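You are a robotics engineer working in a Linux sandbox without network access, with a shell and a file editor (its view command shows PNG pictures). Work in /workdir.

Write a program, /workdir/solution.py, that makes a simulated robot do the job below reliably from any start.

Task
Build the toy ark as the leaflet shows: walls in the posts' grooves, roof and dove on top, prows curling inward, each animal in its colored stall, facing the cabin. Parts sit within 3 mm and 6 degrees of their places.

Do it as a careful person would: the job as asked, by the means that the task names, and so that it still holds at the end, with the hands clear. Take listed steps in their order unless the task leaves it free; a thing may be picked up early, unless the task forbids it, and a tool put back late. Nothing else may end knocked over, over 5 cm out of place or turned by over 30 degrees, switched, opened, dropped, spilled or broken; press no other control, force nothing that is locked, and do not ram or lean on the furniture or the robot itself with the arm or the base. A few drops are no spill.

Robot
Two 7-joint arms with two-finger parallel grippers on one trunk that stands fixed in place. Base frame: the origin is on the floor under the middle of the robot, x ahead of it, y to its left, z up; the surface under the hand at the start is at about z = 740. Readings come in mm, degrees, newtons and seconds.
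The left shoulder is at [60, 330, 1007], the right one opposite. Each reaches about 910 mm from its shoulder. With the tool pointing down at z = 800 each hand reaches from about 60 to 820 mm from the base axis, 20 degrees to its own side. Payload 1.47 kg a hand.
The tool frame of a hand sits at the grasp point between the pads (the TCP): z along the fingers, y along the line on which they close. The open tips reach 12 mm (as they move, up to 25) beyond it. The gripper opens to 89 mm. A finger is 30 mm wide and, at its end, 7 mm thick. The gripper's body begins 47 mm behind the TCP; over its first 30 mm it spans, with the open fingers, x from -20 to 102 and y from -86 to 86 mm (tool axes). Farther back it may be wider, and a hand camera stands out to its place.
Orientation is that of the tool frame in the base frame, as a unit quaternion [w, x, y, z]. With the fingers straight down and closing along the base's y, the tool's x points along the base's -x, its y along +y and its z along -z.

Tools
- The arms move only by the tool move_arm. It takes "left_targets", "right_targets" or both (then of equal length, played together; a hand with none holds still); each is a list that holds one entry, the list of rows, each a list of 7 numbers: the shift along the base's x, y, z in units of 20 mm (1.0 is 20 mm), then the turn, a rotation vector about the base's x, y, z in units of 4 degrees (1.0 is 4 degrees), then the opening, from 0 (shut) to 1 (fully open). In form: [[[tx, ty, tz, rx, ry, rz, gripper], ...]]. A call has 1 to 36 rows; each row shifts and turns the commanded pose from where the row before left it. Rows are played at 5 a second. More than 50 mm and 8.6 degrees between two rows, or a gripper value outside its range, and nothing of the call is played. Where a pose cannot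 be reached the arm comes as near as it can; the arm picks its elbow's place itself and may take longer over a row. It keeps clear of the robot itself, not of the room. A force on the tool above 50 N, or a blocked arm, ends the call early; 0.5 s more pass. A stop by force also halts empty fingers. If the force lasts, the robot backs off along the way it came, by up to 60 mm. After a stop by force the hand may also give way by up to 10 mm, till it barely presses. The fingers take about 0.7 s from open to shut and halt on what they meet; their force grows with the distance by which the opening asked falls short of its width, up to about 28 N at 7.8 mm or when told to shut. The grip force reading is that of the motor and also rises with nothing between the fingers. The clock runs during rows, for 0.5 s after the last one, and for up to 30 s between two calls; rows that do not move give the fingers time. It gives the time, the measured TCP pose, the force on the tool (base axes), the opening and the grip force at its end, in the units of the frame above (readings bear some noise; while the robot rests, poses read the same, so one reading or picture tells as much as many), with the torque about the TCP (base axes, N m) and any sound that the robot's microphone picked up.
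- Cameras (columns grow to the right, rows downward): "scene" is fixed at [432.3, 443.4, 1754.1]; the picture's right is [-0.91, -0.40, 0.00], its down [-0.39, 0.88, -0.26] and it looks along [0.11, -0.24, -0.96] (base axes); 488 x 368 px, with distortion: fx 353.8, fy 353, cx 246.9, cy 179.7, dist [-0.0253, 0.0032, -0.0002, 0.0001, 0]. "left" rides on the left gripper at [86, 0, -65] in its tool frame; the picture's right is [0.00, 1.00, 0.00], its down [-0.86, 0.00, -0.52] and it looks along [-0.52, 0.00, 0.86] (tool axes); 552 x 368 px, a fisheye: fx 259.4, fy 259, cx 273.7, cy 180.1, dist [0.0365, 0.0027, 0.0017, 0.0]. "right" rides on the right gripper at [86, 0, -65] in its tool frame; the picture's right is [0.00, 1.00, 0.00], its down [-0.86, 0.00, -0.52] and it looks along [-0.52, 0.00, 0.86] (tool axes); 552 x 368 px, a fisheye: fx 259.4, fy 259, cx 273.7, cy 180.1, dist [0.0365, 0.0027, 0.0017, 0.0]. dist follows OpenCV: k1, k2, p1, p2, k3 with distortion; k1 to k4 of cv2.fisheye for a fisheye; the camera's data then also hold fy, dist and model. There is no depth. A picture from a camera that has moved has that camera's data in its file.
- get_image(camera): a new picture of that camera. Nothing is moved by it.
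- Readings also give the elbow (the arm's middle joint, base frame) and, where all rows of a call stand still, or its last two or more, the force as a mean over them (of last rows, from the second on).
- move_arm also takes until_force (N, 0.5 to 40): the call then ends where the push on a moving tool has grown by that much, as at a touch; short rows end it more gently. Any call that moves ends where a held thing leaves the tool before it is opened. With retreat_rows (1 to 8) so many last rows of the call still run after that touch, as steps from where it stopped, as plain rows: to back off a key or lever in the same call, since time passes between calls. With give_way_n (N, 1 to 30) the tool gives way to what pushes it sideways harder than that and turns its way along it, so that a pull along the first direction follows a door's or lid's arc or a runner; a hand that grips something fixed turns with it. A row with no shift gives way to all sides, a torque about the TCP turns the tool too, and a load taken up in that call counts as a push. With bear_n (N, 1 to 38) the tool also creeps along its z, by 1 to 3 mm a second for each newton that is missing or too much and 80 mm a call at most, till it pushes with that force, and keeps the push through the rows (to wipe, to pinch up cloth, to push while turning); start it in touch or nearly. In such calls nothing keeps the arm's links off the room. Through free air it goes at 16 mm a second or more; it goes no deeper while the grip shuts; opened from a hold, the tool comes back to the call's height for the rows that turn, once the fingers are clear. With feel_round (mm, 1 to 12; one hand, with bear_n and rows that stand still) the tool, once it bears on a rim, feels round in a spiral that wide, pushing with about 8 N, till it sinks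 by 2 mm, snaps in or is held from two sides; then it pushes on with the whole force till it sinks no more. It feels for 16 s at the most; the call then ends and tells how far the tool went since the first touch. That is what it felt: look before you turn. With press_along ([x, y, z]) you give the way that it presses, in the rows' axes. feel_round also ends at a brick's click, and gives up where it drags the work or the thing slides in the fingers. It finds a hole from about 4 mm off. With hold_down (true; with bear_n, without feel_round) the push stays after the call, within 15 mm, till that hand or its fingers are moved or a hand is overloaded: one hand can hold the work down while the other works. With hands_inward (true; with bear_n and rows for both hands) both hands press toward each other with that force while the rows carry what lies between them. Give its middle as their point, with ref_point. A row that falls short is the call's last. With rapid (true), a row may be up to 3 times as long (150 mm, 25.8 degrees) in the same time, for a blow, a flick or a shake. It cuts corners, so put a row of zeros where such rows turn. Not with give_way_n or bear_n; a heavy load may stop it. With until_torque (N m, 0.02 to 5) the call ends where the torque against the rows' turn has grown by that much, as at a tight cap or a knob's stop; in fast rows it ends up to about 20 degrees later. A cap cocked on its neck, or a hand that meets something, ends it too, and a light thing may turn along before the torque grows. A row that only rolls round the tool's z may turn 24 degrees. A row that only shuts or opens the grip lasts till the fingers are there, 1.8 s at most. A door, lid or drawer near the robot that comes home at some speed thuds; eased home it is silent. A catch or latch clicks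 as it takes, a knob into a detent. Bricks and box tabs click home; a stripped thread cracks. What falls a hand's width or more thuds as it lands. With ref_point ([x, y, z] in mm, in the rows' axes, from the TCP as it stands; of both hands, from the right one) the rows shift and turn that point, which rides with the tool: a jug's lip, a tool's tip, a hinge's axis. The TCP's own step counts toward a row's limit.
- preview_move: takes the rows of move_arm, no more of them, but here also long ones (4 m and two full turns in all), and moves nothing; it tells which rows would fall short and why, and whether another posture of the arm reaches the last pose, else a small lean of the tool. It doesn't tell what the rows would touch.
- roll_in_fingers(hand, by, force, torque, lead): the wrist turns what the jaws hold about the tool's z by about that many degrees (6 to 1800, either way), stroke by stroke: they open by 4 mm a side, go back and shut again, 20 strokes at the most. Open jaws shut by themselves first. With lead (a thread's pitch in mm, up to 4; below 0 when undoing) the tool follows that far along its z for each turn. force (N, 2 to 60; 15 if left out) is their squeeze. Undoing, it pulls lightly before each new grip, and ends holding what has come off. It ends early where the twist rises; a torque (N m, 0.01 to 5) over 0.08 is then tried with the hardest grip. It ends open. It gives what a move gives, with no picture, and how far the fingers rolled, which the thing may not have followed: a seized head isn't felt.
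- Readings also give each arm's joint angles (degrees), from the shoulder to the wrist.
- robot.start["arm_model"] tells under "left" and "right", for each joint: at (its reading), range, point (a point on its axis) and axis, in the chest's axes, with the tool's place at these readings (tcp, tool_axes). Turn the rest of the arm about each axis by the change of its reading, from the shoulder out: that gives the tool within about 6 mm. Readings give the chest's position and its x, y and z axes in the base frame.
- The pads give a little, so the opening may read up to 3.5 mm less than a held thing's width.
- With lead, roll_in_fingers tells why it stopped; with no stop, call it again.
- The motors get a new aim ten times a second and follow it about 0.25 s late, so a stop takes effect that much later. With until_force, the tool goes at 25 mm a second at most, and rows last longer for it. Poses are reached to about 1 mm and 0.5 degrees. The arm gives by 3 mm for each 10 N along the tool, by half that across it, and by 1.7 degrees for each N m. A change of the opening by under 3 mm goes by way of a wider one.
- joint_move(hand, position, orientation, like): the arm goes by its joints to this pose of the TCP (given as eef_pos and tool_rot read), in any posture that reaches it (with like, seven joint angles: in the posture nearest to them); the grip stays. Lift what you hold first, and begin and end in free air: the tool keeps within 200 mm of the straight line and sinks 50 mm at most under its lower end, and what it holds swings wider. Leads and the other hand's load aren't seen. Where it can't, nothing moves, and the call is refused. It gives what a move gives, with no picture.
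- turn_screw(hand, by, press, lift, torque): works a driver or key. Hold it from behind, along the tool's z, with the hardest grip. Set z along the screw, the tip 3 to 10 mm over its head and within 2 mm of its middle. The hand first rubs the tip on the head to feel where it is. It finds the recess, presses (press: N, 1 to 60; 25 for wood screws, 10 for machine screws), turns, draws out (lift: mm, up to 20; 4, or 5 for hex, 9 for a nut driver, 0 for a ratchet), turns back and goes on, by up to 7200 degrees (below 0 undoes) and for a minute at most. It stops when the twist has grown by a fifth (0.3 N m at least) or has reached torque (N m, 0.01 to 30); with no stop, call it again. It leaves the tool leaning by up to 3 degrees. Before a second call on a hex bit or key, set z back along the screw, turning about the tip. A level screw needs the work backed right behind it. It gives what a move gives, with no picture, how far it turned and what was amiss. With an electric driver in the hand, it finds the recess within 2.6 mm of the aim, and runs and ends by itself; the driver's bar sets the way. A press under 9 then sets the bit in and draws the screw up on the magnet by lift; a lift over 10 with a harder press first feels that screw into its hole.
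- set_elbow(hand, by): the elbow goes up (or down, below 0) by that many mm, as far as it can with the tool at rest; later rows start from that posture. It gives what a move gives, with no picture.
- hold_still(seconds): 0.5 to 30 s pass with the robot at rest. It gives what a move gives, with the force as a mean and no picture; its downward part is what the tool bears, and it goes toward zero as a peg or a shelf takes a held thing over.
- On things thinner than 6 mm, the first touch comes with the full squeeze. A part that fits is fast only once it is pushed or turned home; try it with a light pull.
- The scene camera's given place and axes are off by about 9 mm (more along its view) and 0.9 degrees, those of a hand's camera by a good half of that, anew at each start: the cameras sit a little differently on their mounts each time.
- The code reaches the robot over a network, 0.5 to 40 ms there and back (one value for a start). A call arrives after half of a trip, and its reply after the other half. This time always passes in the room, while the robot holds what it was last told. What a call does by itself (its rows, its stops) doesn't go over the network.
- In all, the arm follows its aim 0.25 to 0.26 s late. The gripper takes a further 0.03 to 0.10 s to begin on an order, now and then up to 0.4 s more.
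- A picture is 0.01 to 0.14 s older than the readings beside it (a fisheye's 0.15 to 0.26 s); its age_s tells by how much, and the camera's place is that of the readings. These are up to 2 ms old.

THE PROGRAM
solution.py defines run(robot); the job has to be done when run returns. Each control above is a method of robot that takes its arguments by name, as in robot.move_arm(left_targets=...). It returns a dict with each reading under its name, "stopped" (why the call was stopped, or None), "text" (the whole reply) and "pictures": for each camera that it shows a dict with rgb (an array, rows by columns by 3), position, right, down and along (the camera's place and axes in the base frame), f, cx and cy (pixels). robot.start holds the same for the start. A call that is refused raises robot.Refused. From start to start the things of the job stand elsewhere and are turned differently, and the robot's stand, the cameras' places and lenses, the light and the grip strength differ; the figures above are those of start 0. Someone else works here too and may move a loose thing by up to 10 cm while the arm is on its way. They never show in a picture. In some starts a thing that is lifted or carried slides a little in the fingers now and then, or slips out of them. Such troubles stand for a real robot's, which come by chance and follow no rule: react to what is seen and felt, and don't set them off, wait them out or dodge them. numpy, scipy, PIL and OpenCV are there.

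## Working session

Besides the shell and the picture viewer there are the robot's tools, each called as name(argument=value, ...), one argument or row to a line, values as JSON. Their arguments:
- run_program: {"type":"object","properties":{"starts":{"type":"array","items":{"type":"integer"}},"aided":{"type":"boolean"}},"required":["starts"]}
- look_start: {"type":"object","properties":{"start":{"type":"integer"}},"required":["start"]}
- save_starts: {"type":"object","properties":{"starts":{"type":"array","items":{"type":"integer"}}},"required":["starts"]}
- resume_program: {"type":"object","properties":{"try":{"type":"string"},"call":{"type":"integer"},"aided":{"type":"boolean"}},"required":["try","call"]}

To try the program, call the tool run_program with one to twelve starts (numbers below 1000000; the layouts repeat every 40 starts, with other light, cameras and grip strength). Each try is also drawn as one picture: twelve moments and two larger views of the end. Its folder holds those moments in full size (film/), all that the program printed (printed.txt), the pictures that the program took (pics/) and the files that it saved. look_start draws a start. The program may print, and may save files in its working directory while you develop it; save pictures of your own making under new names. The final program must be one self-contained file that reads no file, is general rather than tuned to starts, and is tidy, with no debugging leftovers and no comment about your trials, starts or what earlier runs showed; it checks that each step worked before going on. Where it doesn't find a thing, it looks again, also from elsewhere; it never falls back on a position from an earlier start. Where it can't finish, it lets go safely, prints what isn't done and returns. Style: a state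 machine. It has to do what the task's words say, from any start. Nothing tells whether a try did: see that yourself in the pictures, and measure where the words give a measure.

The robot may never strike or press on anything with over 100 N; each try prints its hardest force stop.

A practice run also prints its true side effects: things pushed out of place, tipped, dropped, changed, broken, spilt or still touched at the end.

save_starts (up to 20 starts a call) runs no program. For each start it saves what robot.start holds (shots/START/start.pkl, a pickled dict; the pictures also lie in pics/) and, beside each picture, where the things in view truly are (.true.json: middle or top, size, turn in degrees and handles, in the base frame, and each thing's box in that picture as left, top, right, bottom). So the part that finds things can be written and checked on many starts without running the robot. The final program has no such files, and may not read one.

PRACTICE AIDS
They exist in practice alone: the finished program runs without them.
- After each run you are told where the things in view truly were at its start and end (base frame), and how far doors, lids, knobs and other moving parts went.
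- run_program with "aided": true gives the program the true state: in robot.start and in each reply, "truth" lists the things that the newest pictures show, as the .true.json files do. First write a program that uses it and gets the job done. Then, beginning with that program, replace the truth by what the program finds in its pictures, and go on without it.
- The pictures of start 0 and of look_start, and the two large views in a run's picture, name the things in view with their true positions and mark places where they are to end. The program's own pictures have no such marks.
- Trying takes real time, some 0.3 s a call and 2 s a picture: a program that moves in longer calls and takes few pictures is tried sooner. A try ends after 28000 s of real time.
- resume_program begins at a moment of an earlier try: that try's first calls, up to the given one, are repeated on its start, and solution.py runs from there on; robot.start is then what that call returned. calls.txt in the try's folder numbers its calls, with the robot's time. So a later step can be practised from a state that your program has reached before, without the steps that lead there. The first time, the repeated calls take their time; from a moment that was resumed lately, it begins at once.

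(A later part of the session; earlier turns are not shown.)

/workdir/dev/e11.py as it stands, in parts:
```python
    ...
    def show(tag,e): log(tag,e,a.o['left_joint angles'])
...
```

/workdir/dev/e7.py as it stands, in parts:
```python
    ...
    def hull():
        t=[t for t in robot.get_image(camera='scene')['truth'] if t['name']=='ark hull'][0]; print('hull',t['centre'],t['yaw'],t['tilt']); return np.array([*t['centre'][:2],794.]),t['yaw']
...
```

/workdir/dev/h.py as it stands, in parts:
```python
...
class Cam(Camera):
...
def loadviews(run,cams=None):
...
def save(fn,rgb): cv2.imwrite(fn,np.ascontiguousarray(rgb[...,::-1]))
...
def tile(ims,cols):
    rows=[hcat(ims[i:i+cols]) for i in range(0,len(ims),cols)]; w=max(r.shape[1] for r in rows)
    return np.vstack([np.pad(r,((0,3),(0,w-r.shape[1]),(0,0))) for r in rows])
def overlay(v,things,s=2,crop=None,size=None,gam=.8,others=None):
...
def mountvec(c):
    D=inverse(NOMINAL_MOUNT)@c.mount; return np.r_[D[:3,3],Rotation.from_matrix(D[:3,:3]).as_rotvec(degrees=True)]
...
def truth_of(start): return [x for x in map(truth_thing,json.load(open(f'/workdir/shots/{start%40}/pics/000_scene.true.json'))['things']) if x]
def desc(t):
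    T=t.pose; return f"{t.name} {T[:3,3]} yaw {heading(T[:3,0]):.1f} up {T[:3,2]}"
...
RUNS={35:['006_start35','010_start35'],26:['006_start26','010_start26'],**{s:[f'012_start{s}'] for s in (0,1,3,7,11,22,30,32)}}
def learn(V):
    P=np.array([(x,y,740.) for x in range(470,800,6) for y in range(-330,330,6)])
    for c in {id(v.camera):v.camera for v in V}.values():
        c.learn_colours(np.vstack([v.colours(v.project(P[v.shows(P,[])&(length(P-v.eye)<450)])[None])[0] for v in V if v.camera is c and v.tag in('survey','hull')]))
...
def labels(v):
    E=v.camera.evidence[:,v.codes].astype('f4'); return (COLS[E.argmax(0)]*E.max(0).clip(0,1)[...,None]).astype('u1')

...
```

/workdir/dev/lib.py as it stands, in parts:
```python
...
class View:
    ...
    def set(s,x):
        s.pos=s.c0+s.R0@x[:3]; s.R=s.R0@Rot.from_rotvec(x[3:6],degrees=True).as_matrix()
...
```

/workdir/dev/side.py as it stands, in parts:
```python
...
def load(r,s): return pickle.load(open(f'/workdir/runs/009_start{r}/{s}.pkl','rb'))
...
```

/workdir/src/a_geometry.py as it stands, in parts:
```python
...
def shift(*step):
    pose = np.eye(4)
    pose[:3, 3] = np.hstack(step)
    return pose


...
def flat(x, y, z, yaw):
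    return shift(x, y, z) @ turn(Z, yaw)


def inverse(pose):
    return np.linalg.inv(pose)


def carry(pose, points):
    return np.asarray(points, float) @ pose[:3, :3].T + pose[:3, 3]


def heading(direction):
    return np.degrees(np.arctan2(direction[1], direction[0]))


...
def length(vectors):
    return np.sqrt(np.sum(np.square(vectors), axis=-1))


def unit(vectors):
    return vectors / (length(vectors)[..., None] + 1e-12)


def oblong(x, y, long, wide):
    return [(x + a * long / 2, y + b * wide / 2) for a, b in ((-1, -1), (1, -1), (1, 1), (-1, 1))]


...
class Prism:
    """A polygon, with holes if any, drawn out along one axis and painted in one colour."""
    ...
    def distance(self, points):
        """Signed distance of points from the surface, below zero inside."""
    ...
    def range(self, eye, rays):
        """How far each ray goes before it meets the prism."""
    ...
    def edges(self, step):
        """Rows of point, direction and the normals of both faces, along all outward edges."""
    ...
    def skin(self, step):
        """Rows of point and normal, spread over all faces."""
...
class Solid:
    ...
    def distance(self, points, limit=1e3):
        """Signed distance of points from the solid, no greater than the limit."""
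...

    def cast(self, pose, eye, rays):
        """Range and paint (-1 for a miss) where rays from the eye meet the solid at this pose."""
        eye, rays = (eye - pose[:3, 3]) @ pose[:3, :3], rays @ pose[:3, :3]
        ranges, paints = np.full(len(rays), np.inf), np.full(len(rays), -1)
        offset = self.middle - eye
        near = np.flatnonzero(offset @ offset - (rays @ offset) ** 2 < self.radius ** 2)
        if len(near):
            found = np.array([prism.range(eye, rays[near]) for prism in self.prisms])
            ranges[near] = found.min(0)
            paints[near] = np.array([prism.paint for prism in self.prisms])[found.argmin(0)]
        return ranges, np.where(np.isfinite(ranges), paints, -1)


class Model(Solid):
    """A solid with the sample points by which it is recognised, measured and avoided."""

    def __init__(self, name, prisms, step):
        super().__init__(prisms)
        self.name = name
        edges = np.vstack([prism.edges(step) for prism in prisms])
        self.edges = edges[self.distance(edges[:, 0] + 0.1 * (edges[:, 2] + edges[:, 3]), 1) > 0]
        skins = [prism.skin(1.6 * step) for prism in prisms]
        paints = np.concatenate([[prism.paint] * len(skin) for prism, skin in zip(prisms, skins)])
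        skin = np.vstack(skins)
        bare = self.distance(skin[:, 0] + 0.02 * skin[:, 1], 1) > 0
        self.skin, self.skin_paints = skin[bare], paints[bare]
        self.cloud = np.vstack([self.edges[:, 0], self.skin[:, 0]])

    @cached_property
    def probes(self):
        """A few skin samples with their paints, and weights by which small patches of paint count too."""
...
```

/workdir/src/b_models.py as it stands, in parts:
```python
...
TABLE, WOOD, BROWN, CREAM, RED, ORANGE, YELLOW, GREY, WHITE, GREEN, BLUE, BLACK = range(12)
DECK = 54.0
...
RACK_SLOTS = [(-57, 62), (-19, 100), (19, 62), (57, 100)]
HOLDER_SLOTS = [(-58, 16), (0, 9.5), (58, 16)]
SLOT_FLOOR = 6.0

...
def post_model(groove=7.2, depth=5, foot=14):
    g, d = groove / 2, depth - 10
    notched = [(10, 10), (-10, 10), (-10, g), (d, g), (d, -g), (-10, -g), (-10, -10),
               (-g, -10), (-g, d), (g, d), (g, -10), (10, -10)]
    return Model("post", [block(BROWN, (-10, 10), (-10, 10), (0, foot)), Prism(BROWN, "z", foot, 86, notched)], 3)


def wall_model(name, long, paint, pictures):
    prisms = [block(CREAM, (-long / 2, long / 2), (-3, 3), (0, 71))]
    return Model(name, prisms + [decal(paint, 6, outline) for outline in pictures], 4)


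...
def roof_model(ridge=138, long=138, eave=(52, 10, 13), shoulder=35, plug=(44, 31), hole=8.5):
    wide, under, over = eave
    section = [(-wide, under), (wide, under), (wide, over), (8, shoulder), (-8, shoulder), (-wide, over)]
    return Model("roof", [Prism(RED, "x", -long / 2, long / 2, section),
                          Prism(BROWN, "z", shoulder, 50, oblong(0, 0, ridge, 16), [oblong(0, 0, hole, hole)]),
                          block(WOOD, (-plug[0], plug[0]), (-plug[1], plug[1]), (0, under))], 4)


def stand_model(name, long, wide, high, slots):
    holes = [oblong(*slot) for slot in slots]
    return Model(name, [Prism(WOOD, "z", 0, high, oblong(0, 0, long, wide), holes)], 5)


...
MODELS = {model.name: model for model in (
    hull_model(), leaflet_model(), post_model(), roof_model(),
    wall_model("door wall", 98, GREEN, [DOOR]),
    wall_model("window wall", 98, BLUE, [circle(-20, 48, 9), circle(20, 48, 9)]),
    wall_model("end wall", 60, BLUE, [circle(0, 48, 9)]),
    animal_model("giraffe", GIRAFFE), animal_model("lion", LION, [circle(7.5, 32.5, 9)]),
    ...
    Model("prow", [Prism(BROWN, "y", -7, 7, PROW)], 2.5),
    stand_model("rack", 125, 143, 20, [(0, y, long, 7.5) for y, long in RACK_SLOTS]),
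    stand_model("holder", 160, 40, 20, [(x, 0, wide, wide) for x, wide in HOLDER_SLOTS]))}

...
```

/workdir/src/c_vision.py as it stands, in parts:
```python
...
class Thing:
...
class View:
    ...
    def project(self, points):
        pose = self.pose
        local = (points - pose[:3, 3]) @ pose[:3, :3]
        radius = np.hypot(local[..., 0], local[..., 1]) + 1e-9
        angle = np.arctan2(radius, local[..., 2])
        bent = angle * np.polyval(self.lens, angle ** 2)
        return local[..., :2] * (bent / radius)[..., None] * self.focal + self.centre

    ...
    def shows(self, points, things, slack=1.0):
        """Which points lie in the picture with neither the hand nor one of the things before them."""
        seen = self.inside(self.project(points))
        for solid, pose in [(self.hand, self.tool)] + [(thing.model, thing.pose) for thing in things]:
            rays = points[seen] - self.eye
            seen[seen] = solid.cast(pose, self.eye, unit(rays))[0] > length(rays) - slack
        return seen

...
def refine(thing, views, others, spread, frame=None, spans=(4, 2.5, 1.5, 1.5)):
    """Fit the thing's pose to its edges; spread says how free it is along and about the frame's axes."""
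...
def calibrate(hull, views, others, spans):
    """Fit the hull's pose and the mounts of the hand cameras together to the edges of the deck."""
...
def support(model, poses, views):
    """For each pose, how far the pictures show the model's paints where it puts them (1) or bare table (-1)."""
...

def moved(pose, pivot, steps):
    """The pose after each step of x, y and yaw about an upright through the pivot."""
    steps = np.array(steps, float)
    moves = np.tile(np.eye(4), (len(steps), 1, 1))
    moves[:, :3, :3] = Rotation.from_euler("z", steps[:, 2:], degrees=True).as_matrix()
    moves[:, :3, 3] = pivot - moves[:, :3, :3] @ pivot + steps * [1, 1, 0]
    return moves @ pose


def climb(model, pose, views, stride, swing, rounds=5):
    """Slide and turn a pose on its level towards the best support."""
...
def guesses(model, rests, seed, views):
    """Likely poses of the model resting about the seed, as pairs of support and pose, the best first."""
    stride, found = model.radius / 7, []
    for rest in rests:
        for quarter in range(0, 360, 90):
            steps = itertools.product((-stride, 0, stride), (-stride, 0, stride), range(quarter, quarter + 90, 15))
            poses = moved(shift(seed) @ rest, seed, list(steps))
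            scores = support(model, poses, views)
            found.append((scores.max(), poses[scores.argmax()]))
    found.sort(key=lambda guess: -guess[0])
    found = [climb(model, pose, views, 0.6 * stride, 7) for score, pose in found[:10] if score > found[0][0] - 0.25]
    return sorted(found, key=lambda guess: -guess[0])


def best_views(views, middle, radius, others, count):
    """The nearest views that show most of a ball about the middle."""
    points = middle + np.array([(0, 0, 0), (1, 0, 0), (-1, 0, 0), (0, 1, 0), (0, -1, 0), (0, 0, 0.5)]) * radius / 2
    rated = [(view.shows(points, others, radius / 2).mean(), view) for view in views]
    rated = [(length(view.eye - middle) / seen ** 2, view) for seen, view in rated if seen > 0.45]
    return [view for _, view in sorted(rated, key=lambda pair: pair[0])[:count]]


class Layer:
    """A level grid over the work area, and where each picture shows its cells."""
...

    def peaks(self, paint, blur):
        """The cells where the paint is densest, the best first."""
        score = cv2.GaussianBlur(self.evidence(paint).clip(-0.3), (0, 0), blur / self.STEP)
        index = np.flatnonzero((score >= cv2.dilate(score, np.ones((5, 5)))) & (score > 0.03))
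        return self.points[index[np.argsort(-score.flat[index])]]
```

```bash
cd /workdir; python - <<'E'
s=open('src/a_geometry.py').read()
s=s.replace('''    def __init__(self, name, prisms, step):
        super().__init__(prisms)
        self.name = name
''','''    def __init__(self, name, prisms, step, turns=(0, 180)):
        super().__init__(prisms)
        self.name, self.turns = name, turns
''')
s=s.replace('''        self.cloud = np.vstack([self.edges[:, 0], self.skin[:, 0]])
''','''        self.cloud = np.vstack([self.edges[:, 0], self.skin[:, 0]])
        self.paint = np.bincount(self.skin_paints).argmax()
''')
open('src/a_geometry.py','w').write(s)

s=open('src/b_models.py').read()
s=s.replace('''Prism(BROWN, "z", foot, 86, notched)], 3)''','''Prism(BROWN, "z", foot, 86, notched)], 3,
                 (0, 90, 180, 270))''')
s=s.replace('''for outline in pictures], 4)''','''for outline in pictures], 4, (0,))''')
s=s.replace('''(0, under))], 4)''','''(0, under))], 4, (0,))''')
s=s.replace('''def stand_model(name, long, wide, high, slots):
    holes = [oblong(*slot) for slot in slots]
    return Model(name, [Prism(WOOD, "z", 0, high, oblong(0, 0, long, wide), holes)], 5)
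''','''def stand_model(name, long, wide, slots, boards=()):
    plate = Prism(WOOD, "z", 0, SLOT_FLOOR + SLOT_DEPTH, oblong(0, 0, long, wide), [oblong(*slot) for slot in slots])
    return Model(name, [plate] + [Prism(CREAM, "z", SLOT_FLOOR, 77, oblong(*board)) for board in boards], 5)
''')
s=s.replace("SLOT_FLOOR = 6.0","SLOT_FLOOR, SLOT_DEPTH = 6.0, 14.0")
s=s.replace('''    stand_model("rack", 125, 143, 20, [(0, y, long, 7.5) for y, long in RACK_SLOTS]),
    stand_model("holder", 160, 40, 20, [''','''    stand_model("rack", 125, 143, [(0, y, long, 7.5) for y, long in RACK_SLOTS]),
    stand_model("full rack", 125, 143, [], [(0, y, long - 2, 6) for y, long in RACK_SLOTS]),
    stand_model("holder", 160, 40, [''')
open('src/b_models.py','w').write(s)

s=open('src/c_vision.py').read()
s=s.replace('''def moved(pose, pivot, steps):''','''def likeness(thing, views, others):
    """How far the views show the thing's paints on it and not around it, and the share of it that they show."""
    model, (probes, paints, weights) = thing.model, thing.model.probes
    points, normals = carry(thing.pose, probes[:, 0]), probes[:, 1] @ thing.pose[:3, :3].T
    halo = carry(thing.pose, model.edges[::3, 0] + 3 * unit(model.edges[::3, 2] + model.edges[::3, 3]))
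    total, mass, whole, spill = 0.0, 1e-6, 1e-6, [0.0]
    for view in views:
        weight = np.maximum((normals * unit(view.eye - points)).sum(1), 0) * weights
        seen = weight > 0
        seen[seen] = view.shows(points[seen], [thing, *others])
        total += weight[seen] @ view.evidence(view.project(points[seen]), paints[seen])
        mass, whole = mass + weight[seen].sum(), whole + weight.sum()
        bare = view.shows(halo, [thing, *others], -np.inf)
        spill.extend(view.evidence(view.project(halo[bare]), model.paint).clip(0))
    return total / mass - np.mean(spill), mass / whole


def moved(pose, pivot, steps):''')
s=s.replace('''            seen[seen] = solid.cast(pose, self.eye, unit(rays))[0] > length(rays) - slack''','''            seen[seen] = solid.cast(pose, self.eye, unit(rays)) >= length(rays) - slack''')
i=s.index("    def peaks(")
s=s[:i]+'''    def peaks(self, paint, size, allowed):
        """The allowed cells where the paint makes a blob of about this size, the clearest first."""
        evidence = self.evidence(paint).clip(-0.3)
        near, around = (cv2.GaussianBlur(evidence, (0, 0), size * share / self.STEP) for share in (0.2, 0.7))
        score = near - around.clip(0)
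        index = np.flatnonzero((score >= cv2.dilate(score, np.ones((5, 5)))) & (score > 0.03) & allowed)
        return self.points[index[np.argsort(-score.flat[index])]]
'''
open('src/c_vision.py','w').write(s)

s=open('src/a_geometry.py').read()
i=s.index('    def cast('); j=s.index('class Model')
s=s[:i]+'''    def cast(self, pose, eye, rays):
        """How far rays from the eye go before they meet the solid at this pose."""
        ranges, offset = np.full(len(rays), np.inf), carry(pose, self.middle) - eye
        near = np.flatnonzero(offset @ offset - (rays @ offset) ** 2 < self.radius ** 2)
        if len(near):
            eye, rays = (eye - pose[:3, 3]) @ pose[:3, :3], rays[near] @ pose[:3, :3]
            ranges[near] = np.min([prism.range(eye, rays) for prism in self.prisms], 0)
        return ranges


'''+s[j:]
open('src/a_geometry.py','w').write(s)
E
cat > src/d_scene.py <<'E'

# ------------------------------------------------------------------ what stands where

STOCK = {"post": 4, "door wall": 1, "window wall": 1, "end wall": 2, "elephant": 2, "giraffe": 2, "lion": 2,
         "sheep": 2, "prow": 2, "roof": 1, "dove": 1}
WALLS = ("door wall", "window wall", "end wall")
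ON_LEVEL = (4, 4, 0.01, 0.01, 0.01, 6)
IN_SLOT = (1, 1, 0.2, 2, 2, 1)
CONVINCING = 1.0


class Scene:
    def __init__(self):
        self.hull, self.leaflet, self.rack, self.holder = map(Thing, ("hull", "leaflet", "full rack", "holder"))
        self.parts = [Thing(name) for name, count in STOCK.items() for _ in range(count)]
        self.things = [self.hull, self.leaflet, self.rack, self.holder] + self.parts
        self.table = 740.0
        self.tabletop = np.ones(Layer.SHAPE, bool)

    def known(self, *but):
        return [thing for thing in self.things if thing.pose is not None and thing not in but]

    def missing(self, things=None):
        return [thing for thing in things or self.things if thing.pose is None]

    def slots(self, name):
        """Where the rack or the holder can take such a part."""
        if name in WALLS and self.rack.pose is not None:
            return [self.rack.pose @ shift(0, y, SLOT_FLOOR) for y, long in RACK_SLOTS
                    if long > 2 * MODELS[name].bounds[1, 0]]
        if name in ("prow", "dove") and self.holder.pose is not None:
            return [self.holder.pose @ flat(x, 0, SLOT_FLOOR, yaw) for x, wide in HOLDER_SLOTS
                    for yaw in (0, 90, 180, 270) if (wide > 12) == (name == "prow")]
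        return []

    def clashes(self, trial):
        """Whether the trial would share its room with a known thing."""
        points = carry(trial.pose, trial.model.cloud[::3])
        return any((other.model.distance(carry(inverse(other.pose), points), 1) < -1).mean() > 0.3 or
                   length(other.middle - trial.middle) < 12 for other in self.known()
                   if length(other.middle - trial.middle) < other.model.radius + trial.model.radius)

    def judge(self, name, pose, views, others, spread, turns=None):
        """Fit a pose, and those turned from it that look alike, to the edges; gives the best merit and thing."""
        rated = []
        for yaw in turns or MODELS[name].turns:
            middle = MODELS[name].middle
            trial = Thing(name, pose @ flat(*middle, yaw) @ shift(-middle))
            share, _ = refine(trial, views, others, spread)
            rated.append((share + likeness(trial, views, others)[0], trial))
            if rated[0][0] < CONVINCING - 0.45:
                break
            pose = trial.pose if not yaw else pose
        return max(rated, key=lambda pair: pair[0])

    def adopt(self, rated, least):
        """Give the best of the rated poses to the things that are missing; says whether any was taken."""
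        before = len(self.missing())
        for merit, trial in sorted(rated, key=lambda pair: -pair[0]):
            wanted = [thing for thing in self.missing() if thing.name == trial.name]
            if merit > least and wanted and not self.clashes(trial):
                wanted[0].pose, wanted[0].merit = trial.pose, merit
        return len(self.missing()) < before

    def candidates(self, things, views, floor, height, fallen, allowed):
        """Rated poses of the missing ones among the things, from blobs of their paint at a height above the floor."""
        names, rated = [thing.name for thing in self.missing(things)], []
        layer = Layer(views, floor + height, self.known()) if names else None
        for name in sorted(set(names)):
            model = MODELS[name]
            for seed in layer.peaks(model.paint, model.radius, allowed)[:names.count(name) + 3]:
                near = best_views(views, seed, model.radius, self.known(), 5)
                rests = model.rests[1:] if fallen else model.rests[:1]
                found = guesses(model, rests, seed - Z * height, near) if near else []
                rated += [self.judge(name, pose, near, self.known(), ON_LEVEL, (0,) if fallen and name != "post" else None)
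                          for score, pose in found if score > 0.2 and not self.clashes(Thing(name, pose))]
        return rated

    def search(self, things, views, height, least=CONVINCING):
        """Look for things that stand on the table."""
        while self.adopt(self.candidates(things, views, self.table, height, False, self.tabletop), least):
            pass

    def search_slots(self, views):
        """Look for missing parts in the rack and the holder."""
        rated = []
        for name in sorted({part.name for part in self.missing(self.parts)}):
            for pose in self.slots(name):
                near = best_views(views, carry(pose, MODELS[name].middle), 20, self.known(), 6)
                if near and not self.clashes(Thing(name, pose)):
                    rated.append(self.judge(name, pose, near, self.known(), IN_SLOT, (0,)))
        self.adopt(rated, CONVINCING - 0.15)

    def search_parts(self, views, allowed=True):
        """Look for the missing parts in the slots, standing on the table and lying on it."""
        self.search_slots(views)
        allowed, standing = allowed & self.tabletop, [part for part in self.parts if part.name not in WALLS]
        while self.missing(self.parts):
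            rated = self.candidates(standing, views, self.table, 28, False, allowed)
            if not self.adopt(rated, CONVINCING + 0.2):
                if not self.adopt(rated + self.candidates(self.parts, views, self.table, 8, True, allowed), CONVINCING):
                    break

    def search_fixtures(self, views):
        """With the hull found: the table's extent, the leaflet behind the hull, the rack and the holder."""
        bare = cv2.morphologyEx((Layer(views, self.table, []).evidence(TABLE) > 0.45).astype("u1"),
                                cv2.MORPH_OPEN, np.ones((5, 5)))
        if bare.any():
            self.tabletop = cv2.fillConvexPoly(bare * 0, cv2.convexHull(cv2.findNonZero(bare)), 1) > 0
        if self.leaflet.pose is None:
            model, start = self.leaflet.model, shift(self.hull.pose[:2, 3], self.table)
            steps = itertools.product(range(60, 300, 20), range(-240, 241, 40), (-12, 0, 12))
            poses = moved(start, start[:3, 3], list(steps))
            near = best_views(views, start[:3, 3] + 160 * X, 150, [], 6)
            score, pose = climb(model, poses[support(model, poses, near).argmax()], near, 22, 6, 8)
            if score > 0.3:
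                self.leaflet.pose, self.leaflet.merit = pose, score
        self.search([self.rack], views, 45, 0.7)
        self.search([self.holder], views, 20, 0.7)
        if self.rack.pose is not None:
            self.rack.model = MODELS["rack"]
E
python - <<'E'
s=open('/workdir/src/c_vision.py').read()
s=s.replace('''    found = [climb(model, pose, views, 0.6 * stride, 7) for score, pose in found[:10] if score > found[0][0] - 0.25]
    return sorted(found, key=lambda guess: -guess[0])
''','''    found = [climb(model, pose, views, 0.6 * stride, 7) for score, pose in found[:2 + 2 * len(rests)]
             if score > max(found[0][0] - 0.2, 0.05)]
    found.sort(key=lambda guess: -guess[0])
    return [guess for guess in found[:1 + len(rests) // 2] if guess[0] > found[0][0] - 0.1]
''')
open('/workdir/src/c_vision.py','w').write(s)
E
cat > /tmp/t8.py <<'E'
exec(open('/workdir/dev/h.py').read())
out={}
for st in map(int,sys.argv[1:]):
    cams={'left':Cam(),'right':Cam()}; V=sum([loadviews(r,cams) for r in RUNS[st]],[]); t=time.process_time(); learn(V); S=Scene(); tt=[]
    def tick(): tt.append(time.process_time()-t)
    far=[v for v in V if v.tag=='survey'] or V
    S.search([S.hull],far,DECK,least=.6); tick()
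    if S.hull.pose is None: print(st,'no hull'); continue
    calibrate(S.hull,far,[],(10,7,4)); sh=calibrate(S.hull,V,[],(10,8,6,4,2.5,1.5,1.5)); S.table=S.hull.pose[2,3]; tick()
    S.search_fixtures(V); tick()
    S.search_parts(V); tick()
    msg=[]
    for T in truth_of(st):
        c=[x for x in S.known() if x.name==T.name]
        if not c: continue
        x=min(c,key=lambda x:length(x.middle-T.middle)); e=length((x.middle-T.middle)[:2]); a=(heading(x.pose[:3,0])-heading(T.pose[:3,0])+180)%360-180
        if T.name in WALLS+('roof',): a=(a+90)%180-90
        if e>1.3 or abs(a)>2: msg.append(f'{T.name} {e:.1f} {a:.0f}')
    print(st,'%.2f'%sh,np.round(tt,0),'missing',[x.name for x in S.missing()],msg,'\n  ',' '.join(f'{x.name[:3]}{x.merit:.2f}' for x in S.known()),flush=True)
    pickle.dump(([(x.name,x.pose) for x in S.known()],{k:mountvec(c) for k,c in cams.items()}),open(f'/workdir/dev/scene{st}.pkl','wb'))
    pickle.dump(S.tabletop,open(f'/workdir/dev/top{st}.pkl','wb'))
save('/workdir/view/a.png',tile([overlay(V[i],S.known(),1.6) for i in (0,2,10,15)],2))
E
export OMP_NUM_THREADS=1; python /tmp/t8.py 0 1 3 7 & python /tmp/t8.py 11 22 30 32; wait
```

```text
0 0.94 [ 3.  5. 13. 46.] missing ['end wall'] ['post 0.9 90', 'post 1.3 1', 'end wall 76.0 0'] 
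   hul0.79 lea0.39 ful1.71 hol1.59 pos1.44 pos1.40 pos1.39 pos1.64 doo1.00 win1.10 end1.24 ele1.39 ele1.32 gir1.52 gir1.43 lio1.35 lio1.32 she1.47 she1.42 pro1.63 pro1.51 roo1.64 dov1.49
11 0.96 [ 4.  6. 13. 57.] missing [] ['post 0.1 90', 'post 0.7 90', 'post 0.5 91'] 
   hul0.95 lea0.59 ful1.68 hol1.57 pos1.59 pos1.45 pos1.37 pos1.29 doo1.25 win1.35 end1.42 end1.01 ele1.41 ele1.39 gir1.52 gir1.51 lio1.46 lio1.40 she1.48 she1.43 pro1.67 pro1.60 roo1.63 dov1.45
1 0.86 [ 4.  6. 12. 65.] missing ['post', 'post', 'post', 'post', 'door wall', 'window wall', 'end wall', 'end wall', 'lion', 'sheep'] ['sheep 353.6 -113'] 
   hul0.97 lea0.45 ful0.82 hol1.59 ele1.38 ele1.22 gir1.55 gir1.40 lio1.34 she1.48 pro1.69 pro1.65 roo1.61 dov1.47
22 0.95 [ 3.  5. 13. 67.] missing ['post'] ['post 137.5 -124', 'post 73.1 -88'] 
   hul1.05 lea0.61 ful1.64 hol1.59 pos1.55 pos1.44 pos1.07 doo1.28 win1.32 end1.44 end1.05 ele1.38 ele1.34 gir1.50 gir1.47 lio1.46 lio1.33 she1.40 she1.37 pro1.63 pro1.58 roo1.55 dov1.35
3 0.95 [ 4.  6. 14. 50.] missing [] ['post 0.2 90'] 
   hul0.85 lea0.46 ful1.70 hol1.58 pos1.69 pos1.63 pos1.53 pos1.61 doo1.24 win1.40 end1.47 end1.04 ele1.37 ele1.28 gir1.47 gir1.41 lio1.29 lio1.28 she1.47 she1.43 pro1.65 pro1.58 roo1.64 dov1.45
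30 0.92 [ 4.  6. 14. 78.] missing ['post', 'post', 'end wall', 'elephant', 'prow', 'prow', 'roof'] ['post 0.6 -90', 'post 116.6 145', 'post 78.9 81', 'end wall 76.5 0'] 
   hul0.87 lea0.49 ful1.81 hol1.52 pos1.61 pos1.30 doo1.19 win1.28 end1.45 ele1.36 gir1.45 gir1.38 lio1.40 lio1.33 she1.43 she1.36 dov1.48
7 0.96 [ 4.  6. 13. 80.] missing ['door wall', 'window wall', 'dove'] ['post 3.5 -113', 'end wall 51.9 -68', 'end wall 2.8 5'] 
   hul1.05 lea0.58 ful0.94 hol1.57 pos1.73 pos1.69 pos1.62 pos1.23 end1.00 end1.01 ele1.39 ele1.37 gir1.55 gir1.40 lio1.45 lio1.35 she1.48 she1.46 pro1.68 pro1.62 roo1.73
32 0.95 [ 3.  5. 11. 39.] missing [] ['post 0.3 90', 'end wall 3.9 0'] 
   hul1.23 lea0.59 ful1.75 hol1.58 pos1.67 pos1.64 pos1.53 pos1.40 doo1.16 win1.14 end1.37 end1.10 ele1.45 ele1.40 gir1.48 gir1.41 lio1.39 lio1.36 she1.33 she1.32 pro1.65 pro1.65 roo1.58 dov1.46
```

```bash
cd /workdir; cat >> dev/h.py <<'E'
def load_scene(st):
    th,c=pickle.load(open(f'/workdir/dev/scene{st}.pkl','rb')); cams={k:Cam(v) for k,v in c.items()}
    V=sum([loadviews(r,cams) for r in RUNS[st]],[]); learn(V); S=Scene()
    for n,p in th: [t for t in S.missing() if t.name==n][0].pose=p
    S.rack.model=MODELS['rack']; S.table=S.hull.pose[2,3]
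    if os.path.exists(f'/workdir/dev/top{st}.pkl'): S.tabletop=pickle.load(open(f'/workdir/dev/top{st}.pkl','rb'))
    return S,V
E
cat > /tmp/r1.py <<'E'
exec(open('/workdir/dev/h.py').read())
ims=[]
for st,i in ((1,0),(30,0),(30,10),(7,0),(22,0)):
    S,V=load_scene(st); ims+=[overlay(V[i],S.known(),1,gam=1),labels(V[i])]
    ims.append(np.repeat(cv2.resize(S.tabletop[::-1,::-1].astype('u1')*255,None,fx=2,fy=2)[...,None],3,2))
save('/workdir/view/a.png',tile(ims,3))
E
OMP_NUM_THREADS=1 python /tmp/r1.py
```

```text
(no output)
```

View /workdir/view/a.png

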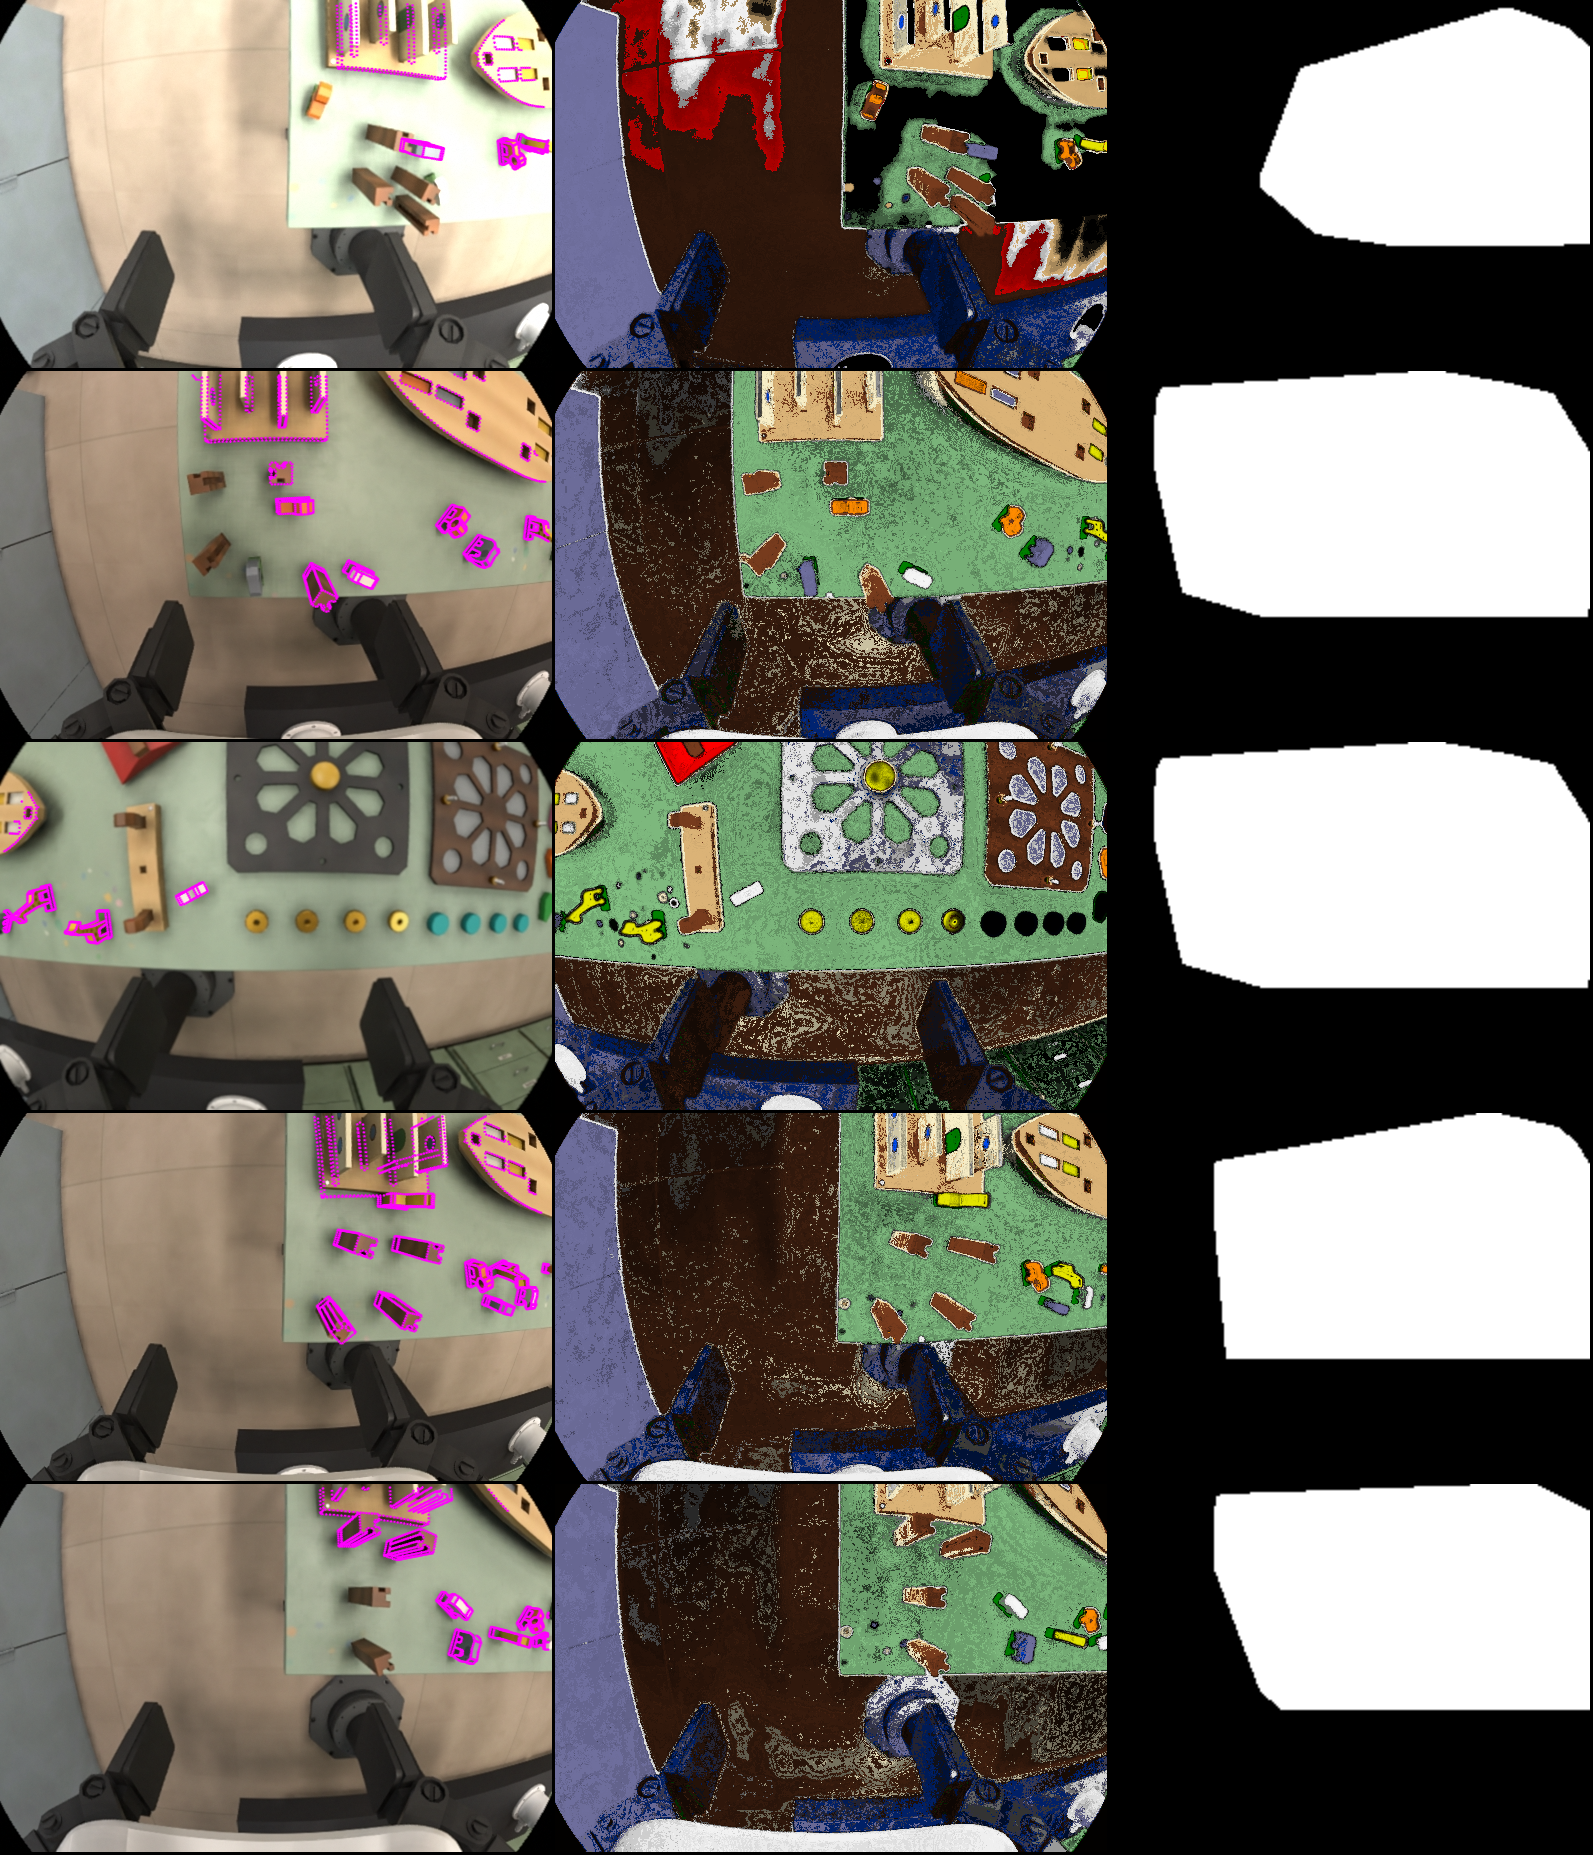

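```bash
cd /workdir; export OMP_NUM_THREADS=1; python -m cProfile -s cumtime /tmp/t8.py 32 2>&1 | head -42 | cut -c1-150; cat > /tmp/r1.py <<'E'
exec(open('/workdir/dev/h.py').read())
S,V=load_scene(30); print(desc(S.holder),desc(S.leaflet)); print([desc(t) for t in truth_of(30) if t.name in ('roof','prow')])
E
python /tmp/r1.py
```

```text
32 0.95 [ 3.  5. 12. 41.] missing [] ['post 0.3 90', 'end wall 3.9 0'] 
   hul1.23 lea0.59 ful1.75 hol1.58 pos1.67 pos1.64 pos1.53 pos1.40 doo1.16 win1.14 end1.37 end1.10 ele1.45 ele1.40 gir1.48 gir1.41 lio1.39 lio1.36 she
         6174291 function calls (6159687 primitive calls) in 43.926 seconds

   Ordered by: cumulative time

   ncalls  tottime  percall  cumtime  percall filename:lineno(function)
    383/1    0.016    0.000   43.928   43.928 {built-in method builtins.exec}
        1    0.001    0.001   43.928   43.928 t8.py:1(<module>)
        9    0.003    0.000   33.126    3.681 d_scene.py:65(candidates)
        1    0.000    0.000   29.506   29.506 d_scene.py:94(search_parts)
     4734    1.566    0.000   25.514    0.005 c_vision.py:93(shows)
    44302    1.673    0.000   19.453    0.000 a_geometry.py:176(cast)
       64    0.005    0.000   18.007    0.281 d_scene.py:43(judge)
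    74477    7.256    0.000   15.946    0.000 a_geometry.py:96(range)
     2164    1.198    0.001   14.728    0.007 c_vision.py:114(match_edges)
       99    0.042    0.000   13.529    0.137 c_vision.py:167(refine)
       48    0.015    0.000    9.739    0.203 c_vision.py:256(guesses)
   422069    9.683    0.000    9.683    0.000 {method 'reduce' of 'numpy.ufunc' objects}
     1205    0.980    0.001    9.594    0.008 c_vision.py:206(support)
        3    0.000    0.000    7.826    2.609 d_scene.py:79(search)
        6    0.162    0.027    7.183    1.197 c_vision.py:285(__init__)
        1    0.000    0.000    6.844    6.844 d_scene.py:104(search_fixtures)
      189    0.022    0.000    6.662    0.035 c_vision.py:246(climb)
   135791    1.100    0.000    4.889    0.000 a_geometry.py:47(length)
       99    0.058    0.001    4.454    0.045 c_vision.py:220(likeness)
    15738    3.216    0.000    4.267    0.000 c_vision.py:82(project)
        1    0.001    0.001    4.193    4.193 d_scene.py:84(search_slots)
   149443    0.604    0.000    3.792    0.000 fromnumeric.py:69(_wrapreduction)
   135791    0.387    0.000    3.751    0.000 fromnumeric.py:2338(sum)
    73974    0.956    0.000    3.312    0.000 a_geometry.py:51(unit)
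       69    0.010    0.000    2.740    0.040 c_vision.py:272(best_views)
       56    0.006    0.000    2.593    0.046 __init__.py:1(<module>)
    10188    0.850    0.000    2.560    0.000 c_vision.py:90(inside)
    91828    0.119    0.000    2.556    0.000 {method 'min' of 'numpy.ndarray' objects}
    75476    0.114    0.000    2.461    0.000 {method 'max' of 'numpy.ndarray' objects}
    91839    0.057    0.000    2.436    0.000 _methods.py:45(_amin)
    75487    0.056    0.000    2.347    0.000 _methods.py:41(_amax)
     6680    0.996    0.000    2.058    0.000 c_vision.py:105(evidence)
        2    0.009    0.005    1.914    0.957 c_vision.py:182(calibrate)
    16512    1.361    0.000    1.579    0.000 a_geometry.py:81(covers)
   121099    0.390    0.000    1.460    0.000 numeric.py:680(flatnonzero)
holder [717.92 422.94 739.48] yaw 90.1 up [0. 0. 1.] leaflet [858.59 227.79 739.48] yaw 5.5 up [0. 0. 1.]
['roof [ 743. -226.  740.] yaw 29.0 up [0. 0. 1.]', 'prow [ 487.  -245.3  746. ] yaw -90.0 up [0. 0. 1.]', 'prow [ 603.  -245.3  746. ] yaw -90.0 up [0. 0. 1.]']
```

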